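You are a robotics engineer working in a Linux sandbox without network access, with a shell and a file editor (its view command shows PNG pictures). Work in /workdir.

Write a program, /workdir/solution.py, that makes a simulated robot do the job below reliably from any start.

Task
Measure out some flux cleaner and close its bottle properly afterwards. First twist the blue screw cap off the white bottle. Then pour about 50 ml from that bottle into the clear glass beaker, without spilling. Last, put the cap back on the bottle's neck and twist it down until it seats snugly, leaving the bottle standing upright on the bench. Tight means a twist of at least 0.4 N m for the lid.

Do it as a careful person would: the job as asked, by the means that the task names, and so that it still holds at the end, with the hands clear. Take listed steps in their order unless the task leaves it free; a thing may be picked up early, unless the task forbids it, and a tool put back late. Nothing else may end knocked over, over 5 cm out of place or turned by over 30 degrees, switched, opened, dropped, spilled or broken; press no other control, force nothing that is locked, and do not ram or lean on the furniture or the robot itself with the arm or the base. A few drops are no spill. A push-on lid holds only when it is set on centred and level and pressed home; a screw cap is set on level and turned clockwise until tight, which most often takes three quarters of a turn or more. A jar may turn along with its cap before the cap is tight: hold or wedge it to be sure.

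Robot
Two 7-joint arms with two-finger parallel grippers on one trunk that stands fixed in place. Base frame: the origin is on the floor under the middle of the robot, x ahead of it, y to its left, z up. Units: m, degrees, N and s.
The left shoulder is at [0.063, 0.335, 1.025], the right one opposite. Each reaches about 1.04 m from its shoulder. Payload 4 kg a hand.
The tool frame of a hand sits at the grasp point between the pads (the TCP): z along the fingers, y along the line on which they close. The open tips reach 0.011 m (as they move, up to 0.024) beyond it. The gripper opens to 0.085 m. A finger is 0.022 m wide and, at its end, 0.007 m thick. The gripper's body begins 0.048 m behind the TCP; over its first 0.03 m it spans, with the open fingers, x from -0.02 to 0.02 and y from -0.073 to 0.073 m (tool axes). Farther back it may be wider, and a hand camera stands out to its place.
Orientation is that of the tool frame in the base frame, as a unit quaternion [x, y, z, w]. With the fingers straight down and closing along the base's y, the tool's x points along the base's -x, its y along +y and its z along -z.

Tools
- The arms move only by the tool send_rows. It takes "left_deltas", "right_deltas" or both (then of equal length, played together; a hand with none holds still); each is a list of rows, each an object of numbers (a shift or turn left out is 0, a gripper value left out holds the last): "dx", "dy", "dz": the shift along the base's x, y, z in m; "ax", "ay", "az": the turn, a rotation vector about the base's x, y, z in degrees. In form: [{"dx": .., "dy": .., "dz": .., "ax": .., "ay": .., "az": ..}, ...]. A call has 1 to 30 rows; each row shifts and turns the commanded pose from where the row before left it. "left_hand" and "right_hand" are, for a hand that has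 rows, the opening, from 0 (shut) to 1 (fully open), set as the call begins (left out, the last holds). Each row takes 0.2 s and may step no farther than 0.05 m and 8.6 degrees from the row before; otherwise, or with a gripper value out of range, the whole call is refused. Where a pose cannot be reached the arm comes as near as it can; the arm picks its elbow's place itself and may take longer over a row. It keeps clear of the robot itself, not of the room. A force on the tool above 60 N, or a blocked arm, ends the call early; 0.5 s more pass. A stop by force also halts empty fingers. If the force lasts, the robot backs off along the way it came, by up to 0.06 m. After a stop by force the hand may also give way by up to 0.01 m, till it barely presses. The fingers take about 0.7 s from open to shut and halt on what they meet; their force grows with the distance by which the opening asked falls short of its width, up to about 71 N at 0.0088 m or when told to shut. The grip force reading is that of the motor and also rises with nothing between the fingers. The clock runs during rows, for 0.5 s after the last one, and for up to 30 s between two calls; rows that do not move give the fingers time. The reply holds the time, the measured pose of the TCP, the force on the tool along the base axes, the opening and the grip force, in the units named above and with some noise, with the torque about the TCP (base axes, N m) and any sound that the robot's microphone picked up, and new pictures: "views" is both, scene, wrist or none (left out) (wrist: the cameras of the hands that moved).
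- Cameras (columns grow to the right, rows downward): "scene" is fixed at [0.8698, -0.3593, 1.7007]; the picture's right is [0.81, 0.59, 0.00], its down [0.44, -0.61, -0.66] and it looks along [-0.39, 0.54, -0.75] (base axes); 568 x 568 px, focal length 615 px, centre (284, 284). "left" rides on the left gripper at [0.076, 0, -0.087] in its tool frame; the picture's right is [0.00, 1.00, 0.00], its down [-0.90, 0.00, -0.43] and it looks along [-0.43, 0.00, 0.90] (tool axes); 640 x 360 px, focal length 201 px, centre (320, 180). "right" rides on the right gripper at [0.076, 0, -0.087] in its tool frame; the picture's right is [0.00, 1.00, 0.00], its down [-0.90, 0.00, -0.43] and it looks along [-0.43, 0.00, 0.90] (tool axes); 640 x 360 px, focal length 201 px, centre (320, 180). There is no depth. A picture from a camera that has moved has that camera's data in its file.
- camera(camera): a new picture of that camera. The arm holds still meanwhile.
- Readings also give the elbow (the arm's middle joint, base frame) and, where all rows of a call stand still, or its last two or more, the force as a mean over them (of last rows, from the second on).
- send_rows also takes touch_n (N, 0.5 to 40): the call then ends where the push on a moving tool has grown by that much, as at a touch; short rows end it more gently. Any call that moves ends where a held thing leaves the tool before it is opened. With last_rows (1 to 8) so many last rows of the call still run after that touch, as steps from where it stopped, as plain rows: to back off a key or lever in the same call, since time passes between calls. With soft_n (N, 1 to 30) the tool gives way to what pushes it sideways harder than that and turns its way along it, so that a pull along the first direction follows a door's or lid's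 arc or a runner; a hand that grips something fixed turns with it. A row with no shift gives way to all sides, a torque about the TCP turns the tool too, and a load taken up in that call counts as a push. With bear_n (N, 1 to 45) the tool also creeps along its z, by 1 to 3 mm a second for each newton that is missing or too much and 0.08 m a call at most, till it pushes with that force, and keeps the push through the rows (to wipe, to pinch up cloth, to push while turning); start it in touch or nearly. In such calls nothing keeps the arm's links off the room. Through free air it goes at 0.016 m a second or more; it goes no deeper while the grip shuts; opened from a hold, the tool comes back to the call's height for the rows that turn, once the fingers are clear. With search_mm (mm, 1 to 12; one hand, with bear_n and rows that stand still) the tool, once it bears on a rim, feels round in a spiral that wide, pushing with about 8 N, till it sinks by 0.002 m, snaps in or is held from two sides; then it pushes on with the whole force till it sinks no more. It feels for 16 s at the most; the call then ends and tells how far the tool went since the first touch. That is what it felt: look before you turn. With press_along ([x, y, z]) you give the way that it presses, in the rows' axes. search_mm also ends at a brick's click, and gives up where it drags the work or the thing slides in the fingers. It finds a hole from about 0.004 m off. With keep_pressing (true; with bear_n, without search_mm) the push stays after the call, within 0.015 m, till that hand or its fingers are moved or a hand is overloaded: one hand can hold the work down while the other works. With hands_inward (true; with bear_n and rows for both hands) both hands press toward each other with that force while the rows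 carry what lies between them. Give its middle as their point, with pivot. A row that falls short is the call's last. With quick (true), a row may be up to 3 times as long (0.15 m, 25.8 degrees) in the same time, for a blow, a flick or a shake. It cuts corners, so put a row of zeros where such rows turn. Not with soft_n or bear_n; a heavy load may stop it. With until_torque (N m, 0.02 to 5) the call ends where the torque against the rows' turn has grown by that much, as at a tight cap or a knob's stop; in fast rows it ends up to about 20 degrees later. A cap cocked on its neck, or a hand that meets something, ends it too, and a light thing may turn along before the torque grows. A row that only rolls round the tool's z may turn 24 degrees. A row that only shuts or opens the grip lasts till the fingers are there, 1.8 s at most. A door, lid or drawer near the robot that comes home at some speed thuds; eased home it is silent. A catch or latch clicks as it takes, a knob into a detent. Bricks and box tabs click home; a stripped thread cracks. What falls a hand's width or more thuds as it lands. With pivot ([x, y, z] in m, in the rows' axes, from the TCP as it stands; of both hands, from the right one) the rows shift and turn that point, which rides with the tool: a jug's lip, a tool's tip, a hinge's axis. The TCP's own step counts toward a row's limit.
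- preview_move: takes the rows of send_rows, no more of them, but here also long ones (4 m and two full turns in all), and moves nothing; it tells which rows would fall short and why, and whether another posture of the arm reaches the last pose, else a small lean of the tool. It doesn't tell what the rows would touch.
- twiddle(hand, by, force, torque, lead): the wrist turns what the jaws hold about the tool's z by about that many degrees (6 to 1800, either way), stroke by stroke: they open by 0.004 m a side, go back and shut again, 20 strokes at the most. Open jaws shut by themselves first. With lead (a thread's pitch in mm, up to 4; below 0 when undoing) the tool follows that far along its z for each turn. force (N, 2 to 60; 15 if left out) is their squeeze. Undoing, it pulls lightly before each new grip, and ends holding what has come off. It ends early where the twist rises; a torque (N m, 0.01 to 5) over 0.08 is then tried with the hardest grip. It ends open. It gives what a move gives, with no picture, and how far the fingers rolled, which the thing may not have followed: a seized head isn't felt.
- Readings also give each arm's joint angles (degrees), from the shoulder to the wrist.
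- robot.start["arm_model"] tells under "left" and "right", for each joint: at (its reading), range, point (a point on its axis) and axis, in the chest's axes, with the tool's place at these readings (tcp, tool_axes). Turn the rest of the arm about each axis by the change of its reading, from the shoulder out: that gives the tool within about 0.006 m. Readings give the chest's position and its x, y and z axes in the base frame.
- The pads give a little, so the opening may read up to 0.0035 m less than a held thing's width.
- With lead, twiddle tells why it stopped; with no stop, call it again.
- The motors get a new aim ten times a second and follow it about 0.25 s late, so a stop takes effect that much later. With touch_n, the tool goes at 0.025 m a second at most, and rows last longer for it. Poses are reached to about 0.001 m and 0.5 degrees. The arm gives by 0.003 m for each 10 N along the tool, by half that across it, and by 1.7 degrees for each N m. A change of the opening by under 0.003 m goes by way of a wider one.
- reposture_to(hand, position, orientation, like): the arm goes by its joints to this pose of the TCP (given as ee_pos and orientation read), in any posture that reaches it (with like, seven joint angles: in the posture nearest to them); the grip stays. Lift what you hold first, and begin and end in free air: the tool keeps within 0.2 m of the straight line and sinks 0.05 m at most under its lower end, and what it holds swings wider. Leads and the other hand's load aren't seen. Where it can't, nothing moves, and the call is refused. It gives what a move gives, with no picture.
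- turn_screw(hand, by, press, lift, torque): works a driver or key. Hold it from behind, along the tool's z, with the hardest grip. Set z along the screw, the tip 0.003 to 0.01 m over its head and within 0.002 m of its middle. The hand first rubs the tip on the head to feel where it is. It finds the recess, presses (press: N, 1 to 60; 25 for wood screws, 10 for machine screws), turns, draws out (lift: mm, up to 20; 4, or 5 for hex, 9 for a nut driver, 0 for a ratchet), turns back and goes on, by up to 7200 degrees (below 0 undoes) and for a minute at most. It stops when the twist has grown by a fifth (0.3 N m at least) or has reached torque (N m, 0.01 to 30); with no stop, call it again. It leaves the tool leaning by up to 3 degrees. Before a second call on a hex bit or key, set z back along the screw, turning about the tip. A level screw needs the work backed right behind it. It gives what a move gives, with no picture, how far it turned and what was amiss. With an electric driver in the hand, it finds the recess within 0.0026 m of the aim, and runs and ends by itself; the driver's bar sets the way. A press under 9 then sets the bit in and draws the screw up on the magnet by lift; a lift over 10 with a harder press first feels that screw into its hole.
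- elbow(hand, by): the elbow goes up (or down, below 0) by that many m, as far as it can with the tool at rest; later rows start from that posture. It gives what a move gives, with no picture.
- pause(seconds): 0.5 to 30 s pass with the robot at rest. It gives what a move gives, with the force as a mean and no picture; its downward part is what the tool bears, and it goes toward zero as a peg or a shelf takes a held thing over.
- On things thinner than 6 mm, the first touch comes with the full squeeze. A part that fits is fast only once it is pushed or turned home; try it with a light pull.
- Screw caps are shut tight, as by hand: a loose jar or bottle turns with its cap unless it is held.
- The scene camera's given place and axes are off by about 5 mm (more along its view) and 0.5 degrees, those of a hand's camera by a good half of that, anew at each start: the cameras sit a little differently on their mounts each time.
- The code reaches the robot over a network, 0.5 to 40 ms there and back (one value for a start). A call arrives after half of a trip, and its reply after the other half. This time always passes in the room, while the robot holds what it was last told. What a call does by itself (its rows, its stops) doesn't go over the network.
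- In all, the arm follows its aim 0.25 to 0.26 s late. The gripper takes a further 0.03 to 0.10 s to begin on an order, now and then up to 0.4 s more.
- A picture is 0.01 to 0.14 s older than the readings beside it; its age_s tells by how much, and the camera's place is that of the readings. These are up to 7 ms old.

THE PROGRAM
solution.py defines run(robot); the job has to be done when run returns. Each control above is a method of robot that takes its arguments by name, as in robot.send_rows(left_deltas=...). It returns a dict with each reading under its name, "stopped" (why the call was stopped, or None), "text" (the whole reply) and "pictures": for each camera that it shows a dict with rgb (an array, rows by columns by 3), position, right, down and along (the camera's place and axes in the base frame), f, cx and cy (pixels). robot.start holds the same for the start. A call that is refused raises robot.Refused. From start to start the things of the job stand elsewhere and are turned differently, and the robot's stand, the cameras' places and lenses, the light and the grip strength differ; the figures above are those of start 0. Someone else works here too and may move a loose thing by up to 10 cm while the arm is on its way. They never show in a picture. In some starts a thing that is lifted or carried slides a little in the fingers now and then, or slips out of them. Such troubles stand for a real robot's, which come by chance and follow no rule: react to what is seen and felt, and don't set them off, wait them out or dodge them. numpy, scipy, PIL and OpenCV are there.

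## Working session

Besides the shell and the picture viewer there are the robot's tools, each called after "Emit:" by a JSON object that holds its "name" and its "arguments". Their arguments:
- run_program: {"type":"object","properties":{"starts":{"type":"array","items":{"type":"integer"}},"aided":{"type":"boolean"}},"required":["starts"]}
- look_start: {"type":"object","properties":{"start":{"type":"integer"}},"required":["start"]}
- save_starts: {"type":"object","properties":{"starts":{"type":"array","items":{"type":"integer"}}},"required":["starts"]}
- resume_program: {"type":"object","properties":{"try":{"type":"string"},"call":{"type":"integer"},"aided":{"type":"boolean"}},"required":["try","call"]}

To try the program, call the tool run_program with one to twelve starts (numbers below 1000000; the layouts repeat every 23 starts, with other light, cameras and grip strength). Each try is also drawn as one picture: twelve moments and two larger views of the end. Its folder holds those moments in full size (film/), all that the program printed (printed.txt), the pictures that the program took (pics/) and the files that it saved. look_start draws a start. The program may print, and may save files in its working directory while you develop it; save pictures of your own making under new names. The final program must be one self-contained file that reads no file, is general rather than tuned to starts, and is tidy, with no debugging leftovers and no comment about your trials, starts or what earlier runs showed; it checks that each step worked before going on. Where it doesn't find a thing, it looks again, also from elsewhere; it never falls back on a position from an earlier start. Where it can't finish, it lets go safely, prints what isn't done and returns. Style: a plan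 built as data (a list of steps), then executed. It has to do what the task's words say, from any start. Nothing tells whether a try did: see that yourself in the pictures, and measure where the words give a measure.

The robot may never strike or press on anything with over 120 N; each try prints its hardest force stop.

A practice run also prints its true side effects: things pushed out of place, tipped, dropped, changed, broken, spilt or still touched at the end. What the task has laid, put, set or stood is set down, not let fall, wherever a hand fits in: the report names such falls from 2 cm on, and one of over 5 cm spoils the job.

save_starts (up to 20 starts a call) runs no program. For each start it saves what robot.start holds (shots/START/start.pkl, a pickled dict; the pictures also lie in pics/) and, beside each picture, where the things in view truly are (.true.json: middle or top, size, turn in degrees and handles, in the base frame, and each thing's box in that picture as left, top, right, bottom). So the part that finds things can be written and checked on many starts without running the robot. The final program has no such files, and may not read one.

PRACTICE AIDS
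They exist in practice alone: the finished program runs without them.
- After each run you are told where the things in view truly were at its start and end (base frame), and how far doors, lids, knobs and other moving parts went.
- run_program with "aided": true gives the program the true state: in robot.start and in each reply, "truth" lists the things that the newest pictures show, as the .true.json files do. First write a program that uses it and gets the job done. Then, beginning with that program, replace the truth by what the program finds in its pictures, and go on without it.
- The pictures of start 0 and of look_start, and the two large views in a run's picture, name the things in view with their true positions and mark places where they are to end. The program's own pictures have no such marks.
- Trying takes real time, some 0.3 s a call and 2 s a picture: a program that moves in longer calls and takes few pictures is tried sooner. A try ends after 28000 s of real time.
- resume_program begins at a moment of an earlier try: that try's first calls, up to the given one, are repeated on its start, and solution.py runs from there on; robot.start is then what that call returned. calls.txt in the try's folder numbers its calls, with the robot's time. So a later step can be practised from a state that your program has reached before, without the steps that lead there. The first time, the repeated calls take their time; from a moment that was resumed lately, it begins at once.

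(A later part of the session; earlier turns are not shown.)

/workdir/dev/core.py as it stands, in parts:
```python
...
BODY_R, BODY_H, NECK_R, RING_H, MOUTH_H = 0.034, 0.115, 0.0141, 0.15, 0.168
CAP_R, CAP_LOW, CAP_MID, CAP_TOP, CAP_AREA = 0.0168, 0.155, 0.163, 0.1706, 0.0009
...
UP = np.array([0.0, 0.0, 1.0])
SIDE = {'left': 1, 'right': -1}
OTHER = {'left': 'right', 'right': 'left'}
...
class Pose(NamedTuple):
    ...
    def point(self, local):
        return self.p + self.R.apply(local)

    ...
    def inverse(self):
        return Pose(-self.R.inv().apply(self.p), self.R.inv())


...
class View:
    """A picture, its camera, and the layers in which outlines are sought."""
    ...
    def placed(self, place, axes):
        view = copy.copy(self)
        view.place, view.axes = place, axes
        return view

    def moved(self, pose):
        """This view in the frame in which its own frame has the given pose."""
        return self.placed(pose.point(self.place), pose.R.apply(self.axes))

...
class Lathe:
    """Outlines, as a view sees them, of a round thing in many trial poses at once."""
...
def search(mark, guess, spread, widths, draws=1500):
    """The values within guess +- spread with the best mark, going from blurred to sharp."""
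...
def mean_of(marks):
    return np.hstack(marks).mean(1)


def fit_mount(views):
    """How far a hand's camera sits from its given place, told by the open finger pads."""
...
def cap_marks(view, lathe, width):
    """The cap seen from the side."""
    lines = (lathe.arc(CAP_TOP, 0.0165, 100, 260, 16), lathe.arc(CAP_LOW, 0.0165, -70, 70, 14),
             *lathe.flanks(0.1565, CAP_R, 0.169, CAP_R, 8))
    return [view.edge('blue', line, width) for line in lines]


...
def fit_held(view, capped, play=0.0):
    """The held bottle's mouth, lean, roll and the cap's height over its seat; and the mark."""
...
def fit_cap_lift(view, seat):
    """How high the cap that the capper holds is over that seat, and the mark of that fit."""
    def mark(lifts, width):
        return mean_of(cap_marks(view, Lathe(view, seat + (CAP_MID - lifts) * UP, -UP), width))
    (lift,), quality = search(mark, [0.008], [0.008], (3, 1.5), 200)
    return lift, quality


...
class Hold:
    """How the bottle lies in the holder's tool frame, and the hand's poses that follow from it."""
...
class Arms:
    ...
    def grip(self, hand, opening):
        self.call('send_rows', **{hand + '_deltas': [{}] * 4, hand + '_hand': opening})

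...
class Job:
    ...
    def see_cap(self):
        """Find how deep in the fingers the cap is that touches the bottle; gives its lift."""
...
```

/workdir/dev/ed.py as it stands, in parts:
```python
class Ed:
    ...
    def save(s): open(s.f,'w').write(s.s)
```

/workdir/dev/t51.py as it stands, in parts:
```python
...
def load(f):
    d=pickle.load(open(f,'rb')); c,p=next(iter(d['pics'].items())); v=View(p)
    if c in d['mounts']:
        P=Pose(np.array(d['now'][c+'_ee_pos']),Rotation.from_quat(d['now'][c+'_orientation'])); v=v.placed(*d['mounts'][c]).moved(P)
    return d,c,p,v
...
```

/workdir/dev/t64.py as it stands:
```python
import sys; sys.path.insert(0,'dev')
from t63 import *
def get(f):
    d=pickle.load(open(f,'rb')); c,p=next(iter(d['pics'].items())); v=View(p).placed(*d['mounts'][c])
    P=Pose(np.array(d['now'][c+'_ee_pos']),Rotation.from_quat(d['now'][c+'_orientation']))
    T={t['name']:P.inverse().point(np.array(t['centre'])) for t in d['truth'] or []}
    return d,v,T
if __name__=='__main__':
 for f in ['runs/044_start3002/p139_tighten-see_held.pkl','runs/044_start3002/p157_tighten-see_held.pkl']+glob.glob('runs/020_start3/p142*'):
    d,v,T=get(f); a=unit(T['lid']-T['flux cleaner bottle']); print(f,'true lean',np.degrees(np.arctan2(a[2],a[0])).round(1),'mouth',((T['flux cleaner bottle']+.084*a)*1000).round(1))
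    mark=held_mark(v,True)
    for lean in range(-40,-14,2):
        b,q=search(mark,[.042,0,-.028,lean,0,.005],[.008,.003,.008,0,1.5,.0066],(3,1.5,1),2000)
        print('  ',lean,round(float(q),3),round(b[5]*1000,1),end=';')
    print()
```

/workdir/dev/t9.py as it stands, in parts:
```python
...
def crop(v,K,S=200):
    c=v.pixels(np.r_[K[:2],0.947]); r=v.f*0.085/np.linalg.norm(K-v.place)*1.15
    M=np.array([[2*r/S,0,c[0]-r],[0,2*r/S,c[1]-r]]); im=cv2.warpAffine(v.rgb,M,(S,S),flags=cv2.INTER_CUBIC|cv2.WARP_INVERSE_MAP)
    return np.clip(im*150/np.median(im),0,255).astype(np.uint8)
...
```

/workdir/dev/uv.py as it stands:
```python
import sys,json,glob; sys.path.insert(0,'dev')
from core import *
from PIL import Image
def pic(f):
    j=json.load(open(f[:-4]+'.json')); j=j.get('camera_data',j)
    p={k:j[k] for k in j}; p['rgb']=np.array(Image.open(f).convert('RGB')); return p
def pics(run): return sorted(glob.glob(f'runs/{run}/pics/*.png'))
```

Emit:
{"name": "run_program", "arguments": {"starts": [4001,4002,4003,4004,4005,4006,4007,4008,4009,4010,4011,4012]}}

```text
start 4001: the program ran to its end; ended at 355 s after 175 calls; force stops 0; side effects: none; picture: runs/052_start4001/film.png
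truly, at the start (base frame, m): flux cleaner bottle middle [0.641, 0.014, 0.984], turned -3.0 degrees; lab beaker middle [0.659, 0.189, 0.947], turned 31.0 degrees; lid middle [0.641, 0.014, 1.063], turned -3.0 degrees
truly, at the end (base frame, m): flux cleaner bottle middle [0.641, 0.015, 0.984], turned 1.0 degrees; lab beaker middle [0.659, 0.189, 0.947], turned 31.0 degrees; lid middle [0.641, 0.015, 1.063], turned 93.0 degrees; steel parts dish middle [0.76, -0.16, 0.921], turned -90.0 degrees; lot card middle [0.71, 0.32, 0.9], turned -93.0 degrees; marker pen middle [0.72, -0.45, 0.909], turned -70.0 degrees
truly, parts that move: right side bench drawer slides from 0 (shut) to 415 (open) mm: 0 at the start, 0 to 0 on the way, 0 at the end; desk fan vanes turns from 0 (shut) to 180 (open) degrees: 0 at the start, 0 to 0 on the way, 0 at the end; desk fan speed dial turns from 0 (shut) to 120 (open) degrees: 0 at the start, 0 to 0 on the way, 0 at the end; flux cleaner spray bottle trigger turns from 0 (shut) to 20 (open) degrees: -0 at the start, -0 to -0 on the way, -0 at the end
Done: about 53 ml poured, cap tight, bottle standing.

start 4002: the program ran to its end; ended at 339 s after 162 calls; force stops 0; side effects: none; picture: runs/052_start4002/film.png
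truly, at the start (base frame, m): flux cleaner bottle middle [0.782, 0.13, 0.984], turned 20.0 degrees; lab beaker middle [0.729, -0.005, 0.947], turned -136.0 degrees
truly, at the end (base frame, m): flux cleaner bottle middle [0.781, 0.13, 0.984], turned 15.0 degrees; lab beaker middle [0.729, -0.005, 0.947], turned -136.0 degrees; lid middle [0.781, 0.13, 1.063], turned 107.0 degrees; lot card middle [0.71, 0.32, 0.9], turned -93.0 degrees; ink pad middle [0.94, 0.35, 0.908], turned -90.0 degrees; flux cleaner spray bottle trigger middle [1.06, 0.259, 1.08], turned to -0.0 degrees (shut 0.0, open 20.0); flux cleaner spray bottle middle [1.06, 0.228, 1.012], turned -90.0 degrees; steel parts dish middle [0.76, -0.152, 0.921], turned -90.0 degrees; rubber stamp middle [0.91, 0.48, 0.939], turned -90.0 degrees; marker pen middle [0.72, -0.45, 0.909], turned -70.0 degrees
truly, parts that move: flux cleaner spray bottle trigger turns from 0 (shut) to 20 (open) degrees: -0 at the start, -0 to -0 on the way, -0 at the end; left side bench drawer slides from 0 (shut) to 415 (open) mm: 0 at the start, 0 to 0 on the way, 0 at the end; right side bench drawer slides from 0 (shut) to 415 (open) mm: 0 at the start, 0 to 0 on the way, 0 at the end; desk fan vanes turns from 0 (shut) to 180 (open) degrees: 0 at the start, 0 to 0 on the way, 0 at the end; desk fan speed dial turns from 0 (shut) to 120 (open) degrees: 0 at the start, 0 to 0 on the way, 0 at the end
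Done: about 50 ml poured, cap tight, bottle standing.

start 4003: the program ran to its end; ended at 362 s after 154 calls; force stops 0; side effects: none; picture: runs/052_start4003/film.png
truly, at the start (base frame, m): flux cleaner bottle middle [0.724, -0.019, 0.984], turned 13.0 degrees; lab beaker middle [0.928, -0.022, 0.947], turned -125.0 degrees; lot card middle [0.56, 0.27, 0.9], turned -93.0 degrees; lid middle [0.724, -0.019, 1.063], turned 13.0 degrees
truly, at the end (base frame, m): flux cleaner bottle middle [0.723, -0.02, 0.984], turned 11.0 degrees; lab beaker middle [0.928, -0.022, 0.947], turned -125.0 degrees; lid middle [0.723, -0.02, 1.063], turned 107.0 degrees; steel parts dish middle [0.737, -0.27, 0.921], turned -90.0 degrees; lot card middle [0.56, 0.43, 0.9], turned -88.0 degrees; lot card middle [0.56, 0.27, 0.9], turned -93.0 degrees; flux cleaner spray bottle trigger middle [1.037, 0.141, 1.08], turned to -0.0 degrees (shut 0.0, open 20.0); parts scale tare button middle [0.524, 0.615, 0.919], slid to -0.0 (shut 0.0, open 0.002); flux cleaner spray bottle middle [1.037, 0.11, 1.012], turned -90.0 degrees; ink pad middle [0.79, 0.3, 0.908], turned -90.0 degrees
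truly, parts that move: parts scale tare button slides from 0 (shut) to 2 (open) mm: -0 at the start, -0 to -0 on the way, -0 at the end; flux cleaner spray bottle trigger turns from 0 (shut) to 20 (open) degrees: -0 at the start, -0 to -0 on the way, -0 at the end
Done: about 47 ml poured, cap tight, bottle standing.

start 4004: the program ran to its end; ended at 365 s after 166 calls; force stops 0; side effects: none; picture: runs/052_start4004/film.png
truly, at the start (base frame, m): flux cleaner bottle middle [0.763, 0.131, 0.984], turned -114.0 degrees; lab beaker middle [0.779, -0.07, 0.947], turned -132.0 degrees; lid middle [0.763, 0.131, 1.063], turned -114.0 degrees
truly, at the end (base frame, m): flux cleaner bottle middle [0.763, 0.131, 0.984], turned -121.0 degrees; lab beaker middle [0.779, -0.07, 0.947], turned -132.0 degrees; lid middle [0.763, 0.131, 1.063], turned -25.0 degrees; lot card middle [0.71, 0.27, 0.9], turned -93.0 degrees; flux cleaner spray bottle trigger middle [1.031, 0.141, 1.08], turned to -0.0 degrees (shut 0.0, open 20.0); ink pad middle [0.94, 0.3, 0.908], turned -90.0 degrees; flux cleaner spray bottle middle [1.031, 0.11, 1.012], turned -90.0 degrees; rubber stamp middle [0.91, 0.43, 0.939], turned -90.0 degrees
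truly, parts that move: flux cleaner spray bottle trigger turns from 0 (shut) to 20 (open) degrees: -0 at the start, -0 to -0 on the way, -0 at the end; left side bench drawer slides from 0 (shut) to 415 (open) mm: 0 at the start, 0 to 0 on the way, 0 at the end; right side bench drawer slides from 0 (shut) to 415 (open) mm: 0 at the start, 0 to 0 on the way, 0 at the end; desk fan vanes turns from 0 (shut) to 180 (open) degrees: 0 at the start, 0 to 0 on the way, 0 at the end; desk fan speed dial turns from 0 (shut) to 120 (open) degrees: 0 at the start, 0 to 0 on the way, 0 at the end
Done: about 49 ml poured, cap tight, bottle standing.

start 4005: the program ran to its end; ended at 330 s after 159 calls; force stops 0; side effects: none; picture: runs/052_start4005/film.png
truly, at the start (base frame, m): flux cleaner bottle middle [0.757, -0.09, 0.984], turned -96.0 degrees; lab beaker middle [0.954, -0.223, 0.947], turned 36.0 degrees; lid middle [0.757, -0.09, 1.063], turned -96.0 degrees
truly, at the end (base frame, m): flux cleaner bottle middle [0.756, -0.09, 0.984], turned -85.0 degrees; lab beaker middle [0.954, -0.223, 0.947], turned 36.0 degrees; lid middle [0.756, -0.09, 1.063], turned -1.0 degrees; steel parts dish middle [0.731, -0.27, 0.921], turned -90.0 degrees; flux cleaner spray bottle trigger middle [1.031, 0.141, 1.08], turned to -0.0 degrees (shut 0.0, open 20.0); flux cleaner spray bottle middle [1.031, 0.11, 1.012], turned -90.0 degrees
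truly, parts that move: flux cleaner spray bottle trigger turns from 0 (shut) to 20 (open) degrees: -0 at the start, -0 to -0 on the way, -0 at the end; left side bench drawer slides from 0 (shut) to 415 (open) mm: 0 at the start, 0 to 0 on the way, 0 at the end; parts scale tare button slides from 0 (shut) to 2 (open) mm: -0 at the start, -0 to -0 on the way, -0 at the end
Done: about 50 ml poured, cap tight, bottle standing.

start 4006: the program ran to its end; ended at 348 s after 149 calls; force stops 0; side effects: none; picture: runs/052_start4006/film.png
truly, at the start (base frame, m): flux cleaner bottle middle [0.632, 0.268, 0.984], turned -3.0 degrees; lab beaker middle [0.646, 0.058, 0.947], turned -52.0 degrees; lid middle [0.632, 0.268, 1.063], turned -3.0 degrees; steel parts dish middle [0.696, -0.22, 0.921], turned -90.0 degrees
truly, at the end (base frame, m): flux cleaner bottle middle [0.632, 0.27, 0.984], turned -3.0 degrees; lab beaker middle [0.646, 0.058, 0.947], turned -52.0 degrees; lid middle [0.632, 0.27, 1.063], turned 87.0 degrees; lot card middle [0.71, 0.32, 0.9], turned -93.0 degrees; lot card middle [0.71, 0.48, 0.9], turned -88.0 degrees; flux cleaner spray bottle trigger middle [0.996, 0.191, 1.08], turned to -0.0 degrees (shut 0.0, open 20.0); ink pad middle [0.94, 0.35, 0.908], turned -90.0 degrees
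truly, parts that move: flux cleaner spray bottle trigger turns from 0 (shut) to 20 (open) degrees: -0 at the start, -0 to -0 on the way, -0 at the end; left side bench drawer slides from 0 (shut) to 415 (open) mm: 0 at the start, 0 to 0 on the way, 0 at the end; parts scale tare button slides from 0 (shut) to 2 (open) mm: -0 at the start, -0 to -0 on the way, -0 at the end
Done: about 53 ml poured, cap tight, bottle standing.

start 4007: the program ran to its end; ended at 368 s after 186 calls; force stops 0; side effects: none; picture: runs/052_start4007/film.png
truly, at the start (base frame, m): flux cleaner bottle middle [0.651, 0.014, 0.984], turned 74.0 degrees; lab beaker middle [0.837, -0.073, 0.947], turned -96.0 degrees; lid middle [0.651, 0.014, 1.063], turned 74.0 degrees; steel parts dish middle [0.61, -0.118, 0.921], turned -90.0 degrees; marker pen middle [0.57, -0.3, 0.909], turned -70.0 degrees
truly, at the end (base frame, m): flux cleaner bottle middle [0.65, 0.013, 0.984], turned 75.0 degrees; lab beaker middle [0.837, -0.073, 0.947], turned -96.0 degrees; lid middle [0.65, 0.013, 1.063], turned 148.0 degrees; steel parts dish middle [0.61, -0.118, 0.921], turned -90.0 degrees; marker pen middle [0.57, -0.3, 0.909], turned -70.0 degrees; lot card middle [0.56, 0.47, 0.9], turned -93.0 degrees; flux cleaner spray bottle middle [0.91, 0.261, 1.012], turned -90.0 degrees
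truly, parts that move: flux cleaner spray bottle trigger turns from 0 (shut) to 20 (open) degrees: -0 at the start, -0 to -0 on the way, -0 at the end; desk fan vanes turns from 0 (shut) to 180 (open) degrees: 0 at the start, 0 to 0 on the way, 0 at the end; desk fan speed dial turns from 0 (shut) to 120 (open) degrees: 0 at the start, 0 to 0 on the way, 0 at the end
Done: about 50 ml poured, cap tight, bottle standing.

start 4008: the program ran to its end; ended at 357 s after 166 calls; force stops 0; side effects: none; picture: runs/052_start4008/film.png
truly, at the start (base frame, m): flux cleaner bottle middle [0.814, 0.093, 0.984], turned -80.0 degrees; lab beaker middle [0.831, -0.052, 0.947], turned -133.0 degrees; steel parts dish middle [0.683, -0.17, 0.921], turned -90.0 degrees
truly, at the end (base frame, m): flux cleaner bottle middle [0.816, 0.092, 0.984], turned -79.0 degrees; lab beaker middle [0.831, -0.052, 0.947], turned -133.0 degrees; lid middle [0.816, 0.092, 1.063], turned 12.0 degrees; flux cleaner spray bottle trigger middle [0.983, 0.241, 1.08], turned to -0.0 degrees (shut 0.0, open 20.0); flux cleaner spray bottle middle [0.983, 0.21, 1.012], turned -90.0 degrees; lot card middle [0.71, 0.37, 0.9], turned -93.0 degrees; steel parts dish middle [0.683, -0.17, 0.921], turned -90.0 degrees; ink pad middle [0.94, 0.4, 0.908], turned -90.0 degrees; marker pen middle [0.72, -0.4, 0.909], turned -70.0 degrees
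truly, parts that move: flux cleaner spray bottle trigger turns from 0 (shut) to 20 (open) degrees: -0 at the start, -0 to -0 on the way, -0 at the end; right side bench drawer slides from 0 (shut) to 415 (open) mm: 0 at the start, 0 to 0 on the way, 0 at the end; desk fan vanes turns from 0 (shut) to 180 (open) degrees: 0 at the start, 0 to 0 on the way, 0 at the end; desk fan speed dial turns from 0 (shut) to 120 (open) degrees: 0 at the start, 0 to 0 on the way, 0 at the end
Done: about 51 ml poured, cap tight, bottle standing.

start 4009: the program ran to its end; ended at 476 s after 253 calls; force stops 0; side effects: wash/cap on the floor; picture: runs/052_start4009/film.png
truly, at the start (base frame, m): flux cleaner bottle middle [0.731, 0.2, 0.984], turned 114.0 degrees; lab beaker middle [0.909, 0.193, 0.947], turned -92.0 degrees; lid middle [0.731, 0.2, 1.063], turned 114.0 degrees
truly, at the end (base frame, m): flux cleaner bottle middle [0.73, 0.2, 0.984], turned 124.0 degrees; lab beaker middle [0.909, 0.193, 0.947], turned -92.0 degrees; lot card middle [0.71, 0.37, 0.9], turned -93.0 degrees; marker pen middle [0.72, -0.4, 0.909], turned -70.0 degrees
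truly, parts that move: flux cleaner spray bottle trigger turns from 0 (shut) to 20 (open) degrees: -0 at the start, -0 to -0 on the way, -0 at the end; left side bench drawer slides from 0 (shut) to 415 (open) mm: 0 at the start, 0 to 0 on the way, 0 at the end; right side bench drawer slides from 0 (shut) to 415 (open) mm: 0 at the start, 0 to 0 on the way, 0 at the end; desk fan vanes turns from 0 (shut) to 180 (open) degrees: 0 at the start, 0 to 0 on the way, 0 at the end; desk fan speed dial turns from 0 (shut) to 120 (open) degrees: 0 at the start, 0 to 0 on the way, 0 at the end
Not done: screw the cap back on (the bottle is not seen standing upright).
Not done: stand the bottle on the bench (an earlier step failed).

start 4010: the program ran to its end; ended at 447 s after 201 calls; force stops 0; side effects: none; picture: runs/052_start4010/film.png
truly, at the start (base frame, m): flux cleaner bottle middle [0.892, 0.23, 0.984], turned 142.0 degrees; lab beaker middle [0.687, -0.012, 0.947], turned -38.0 degrees
truly, at the end (base frame, m): flux cleaner bottle middle [0.891, 0.23, 0.984], turned 153.0 degrees; lab beaker middle [0.687, -0.012, 0.947], turned -38.0 degrees; lid middle [0.891, 0.23, 1.063], turned -129.0 degrees; flux cleaner spray bottle trigger middle [1.027, 0.241, 1.08], turned to -0.0 degrees (shut 0.0, open 20.0); flux cleaner spray bottle middle [1.027, 0.21, 1.012], turned -90.0 degrees; lot card middle [0.71, 0.37, 0.9], turned -93.0 degrees; ink pad middle [0.94, 0.4, 0.908], turned -90.0 degrees; rubber stamp middle [0.91, 0.53, 0.939], turned -90.0 degrees; lot card middle [0.71, 0.53, 0.9], turned -88.0 degrees; marker pen middle [0.72, -0.4, 0.909], turned -70.0 degrees
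truly, parts that move: flux cleaner spray bottle trigger turns from 0 (shut) to 20 (open) degrees: -0 at the start, -0 to -0 on the way, -0 at the end; left side bench drawer slides from 0 (shut) to 415 (open) mm: 0 at the start, 0 to 0 on the way, 0 at the end; right side bench drawer slides from 0 (shut) to 415 (open) mm: 0 at the start, 0 to 0 on the way, 0 at the end; desk fan vanes turns from 0 (shut) to 180 (open) degrees: 0 at the start, 0 to 0 on the way, 0 at the end; desk fan speed dial turns from 0 (shut) to 120 (open) degrees: 0 at the start, 0 to 0 on the way, 0 at the end
Done: about 50 ml poured, cap tight, bottle standing.

start 4011: the program ran to its end; ended at 420 s after 216 calls; force stops 0; side effects: none; picture: runs/052_start4011/film.png
truly, at the start (base frame, m): flux cleaner bottle middle [0.84, 0.088, 0.984], turned 135.0 degrees; lab beaker middle [0.957, -0.022, 0.947], turned -124.0 degrees; lot card middle [0.56, 0.37, 0.9], turned -93.0 degrees
truly, at the end (base frame, m): flux cleaner bottle middle [0.836, 0.088, 0.984], turned 133.0 degrees; lab beaker middle [0.957, -0.022, 0.947], turned -124.0 degrees; lid middle [0.836, 0.088, 1.063], turned -140.0 degrees; steel parts dish middle [0.755, -0.17, 0.921], turned -90.0 degrees; flux cleaner spray bottle trigger middle [1.055, 0.241, 1.08], turned to -0.0 degrees (shut 0.0, open 20.0); flux cleaner spray bottle middle [1.055, 0.21, 1.012], turned -90.0 degrees; lot card middle [0.56, 0.37, 0.9], turned -93.0 degrees; lot card middle [0.56, 0.53, 0.9], turned -88.0 degrees; ink pad middle [0.79, 0.4, 0.908], turned -90.0 degrees
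truly, parts that move: flux cleaner spray bottle trigger turns from 0 (shut) to 20 (open) degrees: -0 at the start, -0 to -0 on the way, -0 at the end; parts scale tare button slides from 0 (shut) to 2 (open) mm: -0 at the start, -0 to -0 on the way, -0 at the end
Done: about 50 ml poured, cap tight, bottle standing.

start 4012: the program ran to its end; ended at 334 s after 165 calls; force stops 0; side effects: none; picture: runs/052_start4012/film.png
truly, at the start (base frame, m): flux cleaner bottle middle [0.837, -0.059, 0.984], turned 87.0 degrees; lab beaker middle [0.873, 0.041, 0.947], turned -87.0 degrees
truly, at the end (base frame, m): flux cleaner bottle middle [0.835, -0.06, 0.984], turned 71.0 degrees; lab beaker middle [0.873, 0.041, 0.947], turned -87.0 degrees; lid middle [0.835, -0.06, 1.064], turned 164.0 degrees; steel parts dish middle [0.682, -0.27, 0.921], turned -90.0 degrees; flux cleaner spray bottle trigger middle [0.982, 0.141, 1.08], turned to -0.0 degrees (shut 0.0, open 20.0); flux cleaner spray bottle middle [0.982, 0.11, 1.012], turned -90.0 degrees; lot card middle [0.71, 0.43, 0.9], turned -88.0 degrees; marker pen middle [0.72, -0.5, 0.909], turned -70.0 degrees
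truly, parts that move: flux cleaner spray bottle trigger turns from 0 (shut) to 20 (open) degrees: -0 at the start, -0 to -0 on the way, -0 at the end; left side bench drawer slides from 0 (shut) to 415 (open) mm: 0 at the start, 0 to 0 on the way, 0 at the end; parts scale tare button slides from 0 (shut) to 2 (open) mm: -0 at the start, -0 to -0 on the way, -0 at the end
Done: about 48 ml poured, cap tight, bottle standing.
```

View /workdir/runs/052_start4009/film.png

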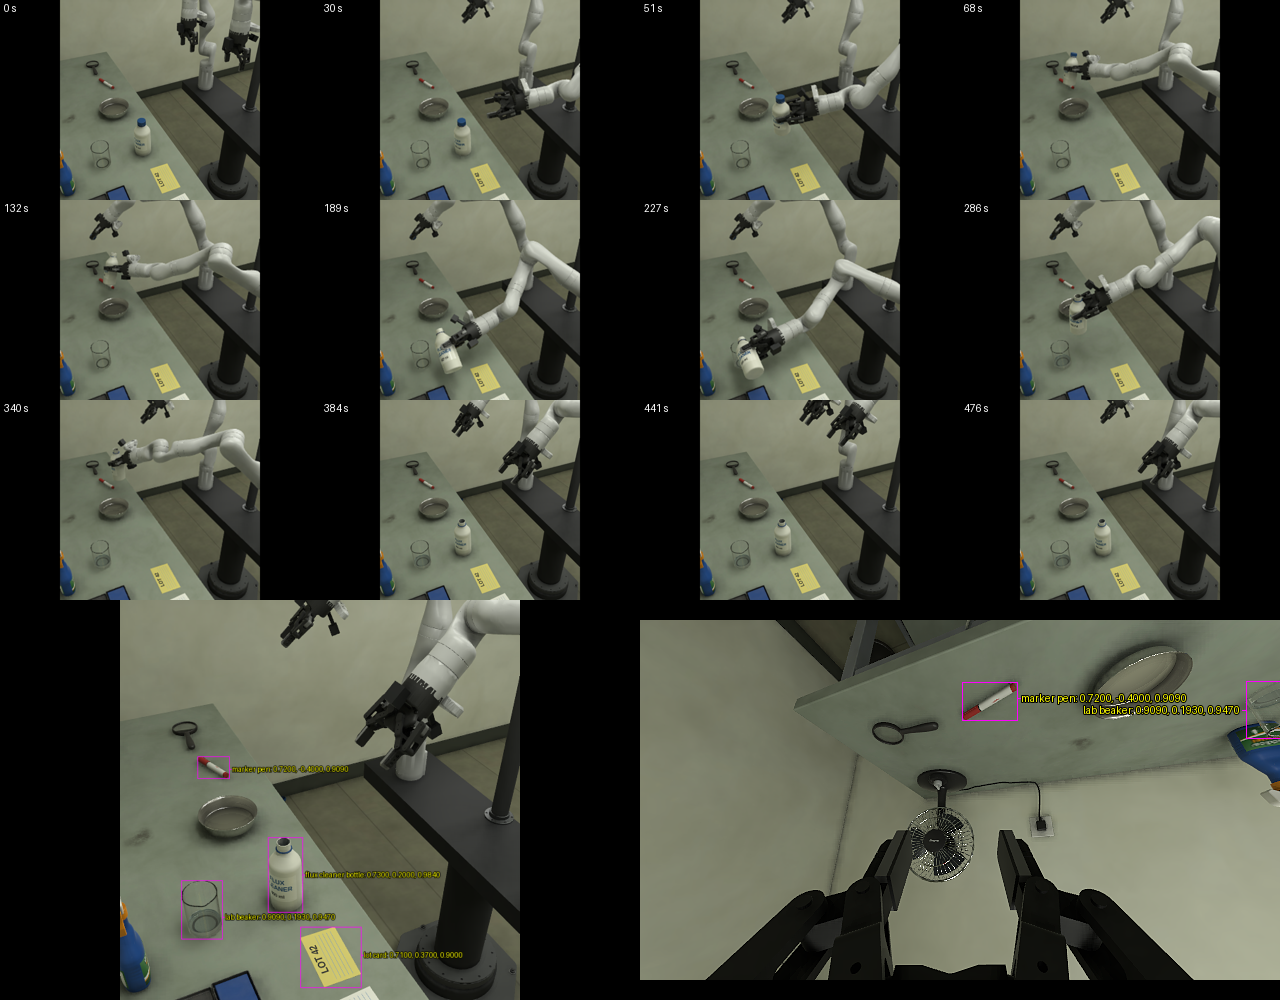

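```bash
cd /workdir && sed -n 100,200p runs/052_start4009/calls.txt | sed 's/send_rows/sr/; s/ s / /' | tr '\n' ';'; echo; ls runs/052_start4009/pics/*.png | xargs -n1 basename | sed 's/.png//' | tr '\n' ' '; cat runs/052_start4009/pics/000_left.json
```

```text
100 218.6 sr;101 227.1 pause;102 228.7 sr;103 230.7 pause;104 232.6 sr;105 233.7 pause;106 233.7 camera;107 235.8 sr;108 236.9 pause;109 236.9 camera;110 239.1 sr;111 240.1 pause;112 240.1 camera;113 245.7 sr;114 246.5 sr;115 247.2 sr;116 252.4 sr;117 253.4 pause;118 253.5 camera;119 255.6 sr;120 256.6 pause;121 256.6 camera;122 258.8 sr;123 259.8 pause;124 259.9 camera;125 261.7 sr;126 263.6 sr;127 272.2 pause;128 273.7 sr;129 275.8 pause;130 277.5 sr;131 278.5 pause;132 278.6 camera;133 284.2 sr;134 285.0 sr;135 286.5 sr;136 287.6 sr;137 288.9 sr;138 290.1 sr;139 291.2 sr;140 292.5 sr;141 293.8 sr;142 295.1 sr;143 296.0 sr;144 296.7 sr;145 298.9 sr;146 299.9 pause;147 300.0 camera;148 301.2 sr;149 302.3 pause;150 302.3 camera;151 305.6 sr;152 306.6 pause;153 306.7 camera;154 308.7 sr;155 312.6 sr;156 313.6 pause;157 313.6 camera;158 315.2 sr;159 316.3 pause;160 316.3 camera;161 318.0 sr;162 320.7 sr;163 321.8 pause;164 321.8 camera;165 323.4 sr;166 324.4 pause;167 324.5 camera;168 325.9 pause;169 325.9 camera;170 327.7 sr;171 329.2 sr;172 330.6 sr;173 333.1 sr;174 336.7 sr;175 339.7 elbow;176 341.0 sr;177 342.9 sr;178 344.8 sr;179 346.1 sr;180 347.2 sr;181 348.5 sr;182 349.8 sr;183 351.0 sr;184 352.0 pause;185 352.0 camera;186 353.4 pause;187 353.5 camera;188 360.4 sr;189 363.0 sr;190 365.6 pause;191 367.1 sr;192 370.6 sr;193 371.6 pause;194 371.7 camera;195 378.1 reposture_to;196 379.5 sr;197 380.4 sr;198 382.5 sr;199 384.0 sr;200 384.0 camera;
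000_left 000_right 000_scene 003_left 007_right 009_left 011_right 019_left 020_scene 022_left 024_right 028_left 031_left 037_left 055_left 061_left 071_left 091_left 095_left 100_left 103_left 109_left 112_left 116_left 125_left 128_left 132_left 139_left 142_left 145_left 154_left 170_left 174_left 177_left 181_left 184_left 189_left 192_left 194_left 211_left 213_left 221_left 228_scene 230_left 232_right 236_scene 238_left 240_right 245_scene 247_left 249_right 253_scene 255_left 257_right 261_scene 263_left 265_right 268_scene 270_left 272_right 275_scene 277_left 279_right {"position": [0.2373, 0.2085, 1.3196], "right": [-0.0017, 1.0, -0.0], "down": [0.9038, 0.0015, 0.4279], "along": [0.4279, 0.0007, -0.9038], "f": 201.0, "cx": 320.0, "cy": 180.0, "age_s": 0.033}
```

```bash
cd /workdir && python - <<'E'
from PIL import Image, ImageDraw
ns=['170','174','177','181','184','189','192','194','211']
W=Image.new('RGB',(1200,900))
for i,n in enumerate(ns):
    im=Image.open(f'runs/052_start4009/pics/{n}_left.png').crop((160,0,480,240)).resize((400,300),Image.LANCZOS); ImageDraw.Draw(im).text((4,4),n,fill=(255,0,0)); W.paste(im,(400*(i%3),300*(i//3)))
W.save('dev/m.png')
E
```

```text
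(no output)
```

View /workdir/dev/m.png

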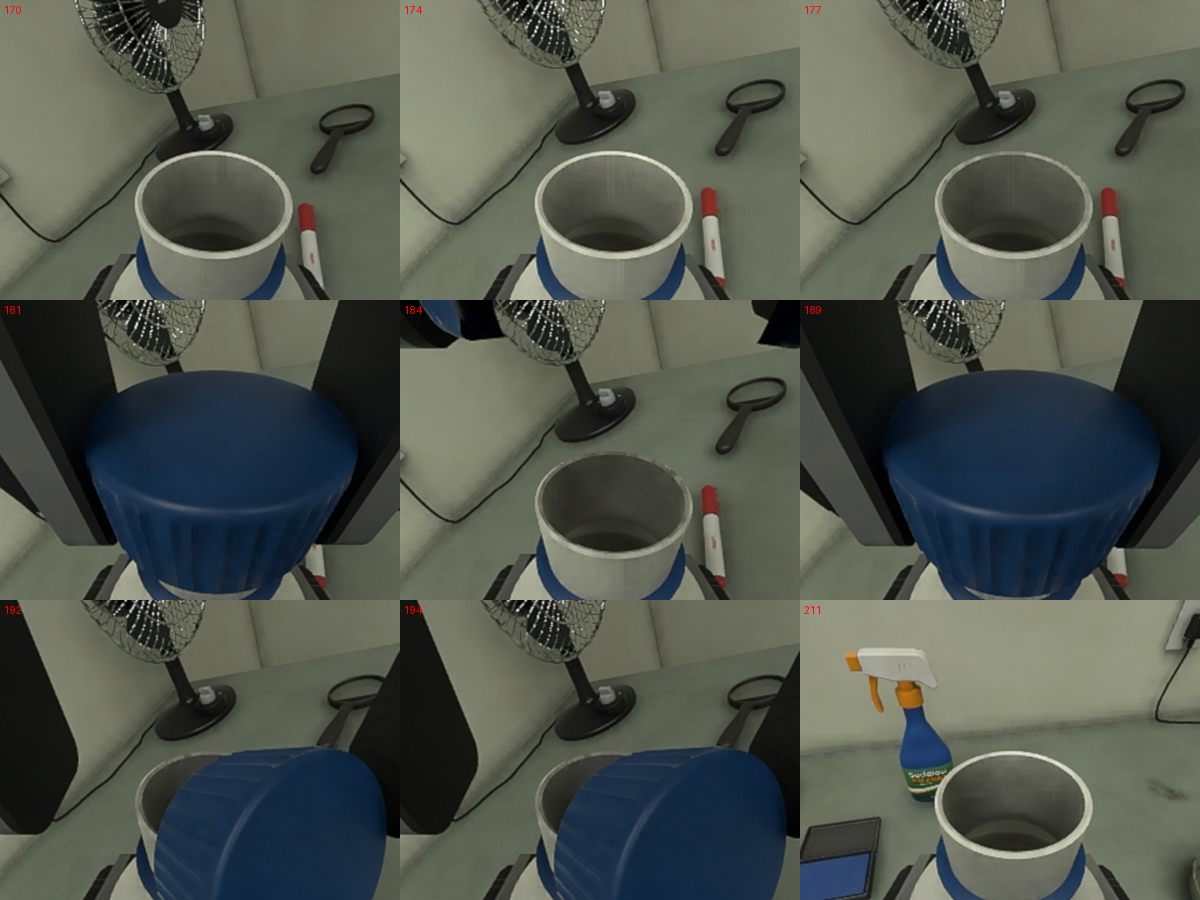

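```bash
cd /workdir && cat > dev/exp.py <<'E'
def _run(robot):
    out = robot.camera(camera='left'); print({k: robot.start[k] for k in robot.start if 'ee_pos' in k or 'orient' in k or 'gap' in k or 'ft_force' in k})
    print([(t['name'], t['centre'], t.get('tilt')) for t in out['truth'] if t['name'] in ('lid', 'flux cleaner bottle')])
    pickle.dump({k: v for k, v in robot.start.items() if k not in ('pictures', 'arm_model')}, open('state.pkl', 'wb'))
E
cat dev/core.py dev/hook.py dev/exp.py > solution.py; python -c "import solution"; rm -f log.txt
```

```text
(no output)
```

Emit:
{"name": "resume_program", "arguments": {"try": "052_start4009", "call": 163, "aided": true}}

```text
start 4009: the program ran to its end; ended at 322 s after 1 calls; force stops 0; side effects: wash is still touched; wash/cap is still touched; picture: runs/053_start4009/film.png
truly, at the start (base frame, m): flux cleaner bottle middle [0.731, 0.2, 0.984], turned 114.0 degrees; lab beaker middle [0.909, 0.193, 0.947], turned -92.0 degrees; lid middle [0.731, 0.2, 1.063], turned 114.0 degrees
truly, at the end (base frame, m): flux cleaner bottle middle [0.709, -0.232, 1.055], turned 79.0 degrees; lab beaker middle [0.909, 0.193, 0.947], turned -92.0 degrees; lid middle [0.678, -0.249, 1.14], turned 74.0 degrees; steel parts dish middle [0.76, -0.116, 0.921], turned -90.0 degrees; marker pen middle [0.72, -0.4, 0.909], turned -70.0 degrees; magnifying glass middle [0.74, -0.63, 0.909], turned -95.0 degrees
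truly, parts that move: flux cleaner spray bottle trigger turns from 0 (shut) to 20 (open) degrees: -0 at the start, -0 to -0 on the way, -0 at the end; left side bench drawer slides from 0 (shut) to 415 (open) mm: 0 at the start, 0 to 0 on the way, 0 at the end; right side bench drawer slides from 0 (shut) to 415 (open) mm: 0 at the start, 0 to 0 on the way, 0 at the end
{'left_ee_pos': [0.711, -0.2469, 1.0699], 'left_orientation': [0.669, -0.494, 0.543, 0.117], 'left_ft_force': [-0.2, 0.0, -3.4], 'left_finger_gap': 0.065, 'right_ee_pos': [0.6746, -0.2527, 1.1527], 'right_orientation': [0.482, 0.854, 0.171, 0.097], 'right_ft_force': [0.6, 0.2, 1.9], 'right_finger_gap': 0.0331}
[('flux cleaner bottle', [0.709, -0.232, 1.055], 22), ('lid', [0.678, -0.249, 1.14], 23)]
```

```bash
cd /workdir && cp dev/core.py solution.py
```

```text
(no output)
```

```bash
cd /workdir && cmp dev/core.py solution.py; cat > dev/t68.py <<'E'
import sys,pickle; sys.path.insert(0,'dev')
from uv import *
R='runs/052_start4009/pics/'
s=pickle.load(open('runs/053_start4009/state.pkl','rb'))
P={h:Pose(np.array(s[h+'_ee_pos']),Rotation.from_quat(s[h+'_orientation'])) for h in SIDE}
nom=View(pic(R+'189_left.png')).moved(P['left'].inverse())
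sh,q=fit_mount([View(pic(R+n+'_left.png')).placed(nom.place,nom.axes) for n in ('000','003')]); print(sh,q)
V=lambda n: View(pic(R+n+'_left.png')).placed(nom.place+sh,nom.axes)
for n in ('170','174','177','184'): r=fit_held(V(n),False); print(n,(r[0]*1000).round(1),np.round(r[1:],3))
neck=Hold(r[0],r[1])
seat=P['right'].inverse().point(P['left'].point(neck.mouth+(CAP_MID-MOUTH_H)*neck.axis)); print('seat',seat*1000,'fingertips',(seat[2]+CAP_MID-RING_H)*1000,'true cap',P['right'].inverse().point(np.array([.678,-.249,1.14]))*1000)
for n in ('181','189'):
  v=V(n).moved(P['left']).moved(P['right'].inverse())
  for x in (-.001,0,.001):
    st=np.r_[x,0,seat[2]]; print(n,x,np.round(fit_cap_lift(v,st),4),end=' ')
    lifts=np.arange(0,.0171,.001)[:,None]
    print(mean_of(cap_marks(v,Lathe(v,st+(CAP_MID-lifts)*UP,-UP),1.5)).round(2).tolist() if x==0 else '')
E
python dev/t68.py; python - <<'E'
import glob,re,numpy as np
rows=[]
for f in sorted(glob.glob('/workdir/runs/*/log.txt')):
    if int(f.split('/')[3][:3])<17: continue
    for l in open(f):
        m=re.search(r'see_cap lift (\S+) q (\S+) seat \[(.*?)\] cap \[(.*?)\] true \[(.*?)\]',l)
        if m: rows.append((float(m[1]),float(m[2]),float(m[3].split()[2])-float(m[5].split()[2]),float(m[3].split()[2]),f.split('/')[3],l.split()[0]))
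print(len(rows)); print(np.histogram([r[0] for r in rows if np.isfinite(r[0])],np.arange(0,17))[0])
print([r for r in rows if 4.5<r[0]<11.3 or not np.isfinite(r[0]) or abs(r[0]-r[2])>2 or r[1]<.15])
E
```

```text
[-0.00539574 -0.00225533  0.00400498] 0.7033782
170 [ 57.2  -0.3 -40.1] [-24.155  -0.262   0.      0.455]
174 [ 57.2  -0.3 -40.1] [-24.144  -0.262   0.      0.455]
177 [ 57.2  -0.3 -40.1] [-24.176  -0.264   0.      0.438]
184 [ 57.2  -0.3 -40.2] [-24.19   -0.246   0.      0.415]
seat [-1.11943705  0.14012416 25.83419024] fingertips 38.83419024037194 true cap [ 1.42174349 -0.44491537 13.57647582]
181 -0.001 [0.0115 0.1257] 
181 0 [0.     0.1645] [0.1599999964237213, 0.14000000059604645, 0.12999999523162842, 0.11999999731779099, 0.10000000149011612, 0.07000000029802322, 0.05000000074505806, 0.03999999910593033, 0.05999999865889549, 0.09000000357627869, 0.07999999821186066, 0.07000000029802322, 0.12999999523162842, 0.03999999910593033, 0.03999999910593033, 0.05000000074505806, 0.03999999910593033, 0.029999999329447746]
181 0.001 [0.012  0.3012] 
189 -0.001 [0.0115 0.1169] 
189 0 [0.     0.1506] [0.15000000596046448, 0.11999999731779099, 0.09000000357627869, 0.07000000029802322, 0.05000000074505806, 0.029999999329447746, 0.009999999776482582, 0.019999999552965164, 0.05999999865889549, 0.05000000074505806, 0.029999999329447746, 0.03999999910593033, 0.11999999731779099, 0.029999999329447746, 0.019999999552965164, 0.029999999329447746, 0.029999999329447746, 0.019999999552965164]
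189 0.001 [0.0121 0.1931] 
103
[ 0  0 31 17  1  2  0  0  0  0  1 11 23 17  0  0]
[(11.2, 0.26, 13.06, 28.0, '020_start2', '166'), (11.1, 0.23, 12.82, 27.86, '020_start2', '173'), (10.0, 0.22, 11.329999999999998, 23.04, '020_start2', '187'), (13.2, 0.11, nan, 28.88, '046_start3002', '114'), (13.2, 0.12, nan, 28.59, '046_start3002', '121'), (13.1, 0.14, nan, 28.57, '046_start3002', '128'), (13.2, 0.13, nan, 28.63, '046_start3002', '142'), (12.5, 0.14, nan, 28.16, '047_start3016', '123'), (5.5, 0.24, nan, 21.07, '047_start3016', '131'), (5.0, 0.29, nan, 21.38, '048_start3035', '141')]
```

```bash
cd /workdir && cat > dev/t69.py <<'E'
import sys,pickle,re,os; sys.path.insert(0,'dev')
from t64 import *
def new(view,seat):
    def mark(t,width): return mean_of(cap_marks(view,Lathe(view,seat+CAP_MID*UP+t*[1,1,-1],-UP),width))
    b,q=search(mark,[0,0,0.0085],[0.004,0.002,0.007],(3,1.5),2000)
    return b,q
cases=[]
for f in sorted(glob.glob('runs/*/p*see_cap.pkl')):
    run=f.split('/')[1]; n=int(re.search(r'/p(\d+)',f)[1])
    if int(run[:3])<17: continue
    l=[l for l in open(f'runs/{run}/log.txt') if f' {n} see_cap' in l]
    m=l and re.search(r'see_cap lift (\S+) q (\S+) seat \[(.*?)\] cap \[(.*?)\] true \[(.*?)\]',l[0])
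    if not m: continue
    seat,cap,true=(np.array(m[i].split(),float)/1000 for i in (3,4,5))
    d,v,T=get(f); H=d['H']; P={h:Pose(np.array(d['now'][h+'_ee_pos']),Rotation.from_quat(d['now'][h+'_orientation'])) for h in SIDE}
    cases.append((f'{run} {n}',v.moved(P[H]).moved(P[OTHER[H]].inverse()),seat,cap,true))
R='runs/052_start4009/pics/'; s=pickle.load(open('runs/053_start4009/state.pkl','rb'))
P={h:Pose(np.array(s[h+'_ee_pos']),Rotation.from_quat(s[h+'_orientation'])) for h in SIDE}
nom=View(pic(R+'189_left.png')).moved(P['left'].inverse()); sh=np.array([-0.0054,-0.00226,0.004])
for x in (-.001,0,.001): cases.append(('4009',View(pic(R+'189_left.png')).placed(nom.place+sh,nom.axes).moved(P['left']).moved(P['right'].inverse()),np.array([-1.12,.14,25.8])/1000,np.array([x,0,0]),np.array([1.42,-.44,13.6])/1000))
out=[]
for name,v,seat,cap,true in cases:
    st=np.r_[cap[:2],seat[2]]; lo,qo=fit_cap_lift(v,st); b,q=new(v,st)
    off=(cap[:2]+b[:2]-seat[:2])*1000
    out.append((lo*1000,qo,b[2]*1000,q,(seat[2]-true[2])*1000,*off,*((cap[:2]+b[:2]-true[:2])*1000)))
    if abs(lo-b[2])>.0015 or q<.2 or 4.5<b[2]*1000<11: print(name,np.round(out[-1],2))
a=np.array(out); np.save('dev/caps.npy',a); print(len(a),'q pct',np.percentile(a[:,3],[0,5,50]).round(2),np.histogram(a[:,2],np.arange(0,17))[0])
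print('lift err',np.nanpercentile(a[:,2]-a[:,4],[0,5,50,95,100]).round(1),'xy err',np.nanmean(a[:,7:],0).round(2),np.nanstd(a[:,7:],0).round(2))
on=a[:,2]<7
print('seen offset when on',a[on,5:7].mean(0).round(2),a[on,5:7].std(0).round(2)); print('missed: |offset|',np.percentile(np.linalg.norm(a[~on,5:7]-a[on,5:7].mean(0),axis=1),[0,10,50,90]).round(2))
E
python dev/t69.py
```

```text
020_start2 187 [ 9.95  0.22 10.82  0.32 11.33  1.19  0.04  0.49  0.02]
047_start3016 131 [ 5.47  0.24  5.43  0.27   nan -0.37 -0.45   nan   nan]
048_start3030 119 [ 3.1   0.32  1.5   0.35   nan -2.23  0.15   nan   nan]
048_start3033 120 [ 3.22  0.33  1.57  0.36   nan -2.95 -0.38   nan   nan]
048_start3035 141 [ 4.99  0.29  5.37  0.35   nan  0.95 -0.09   nan   nan]
4009 [ 0.    0.15 12.35  0.34 12.2   3.02  0.11  0.48  0.69]
106 q pct [0.21 0.21 0.3 ] [ 0 11 37  1  0  2  0  0  0  0  1 11 29 14  0  0]
lift err [-2.9 -2.  -0.8  0.1  0.5] xy err [-0.35  0.05] [1.14 0.43]
seen offset when on [-1.11 -0.04] [1.1 0.2]
missed: |offset| [0.68 1.33 2.45 3.99]
```

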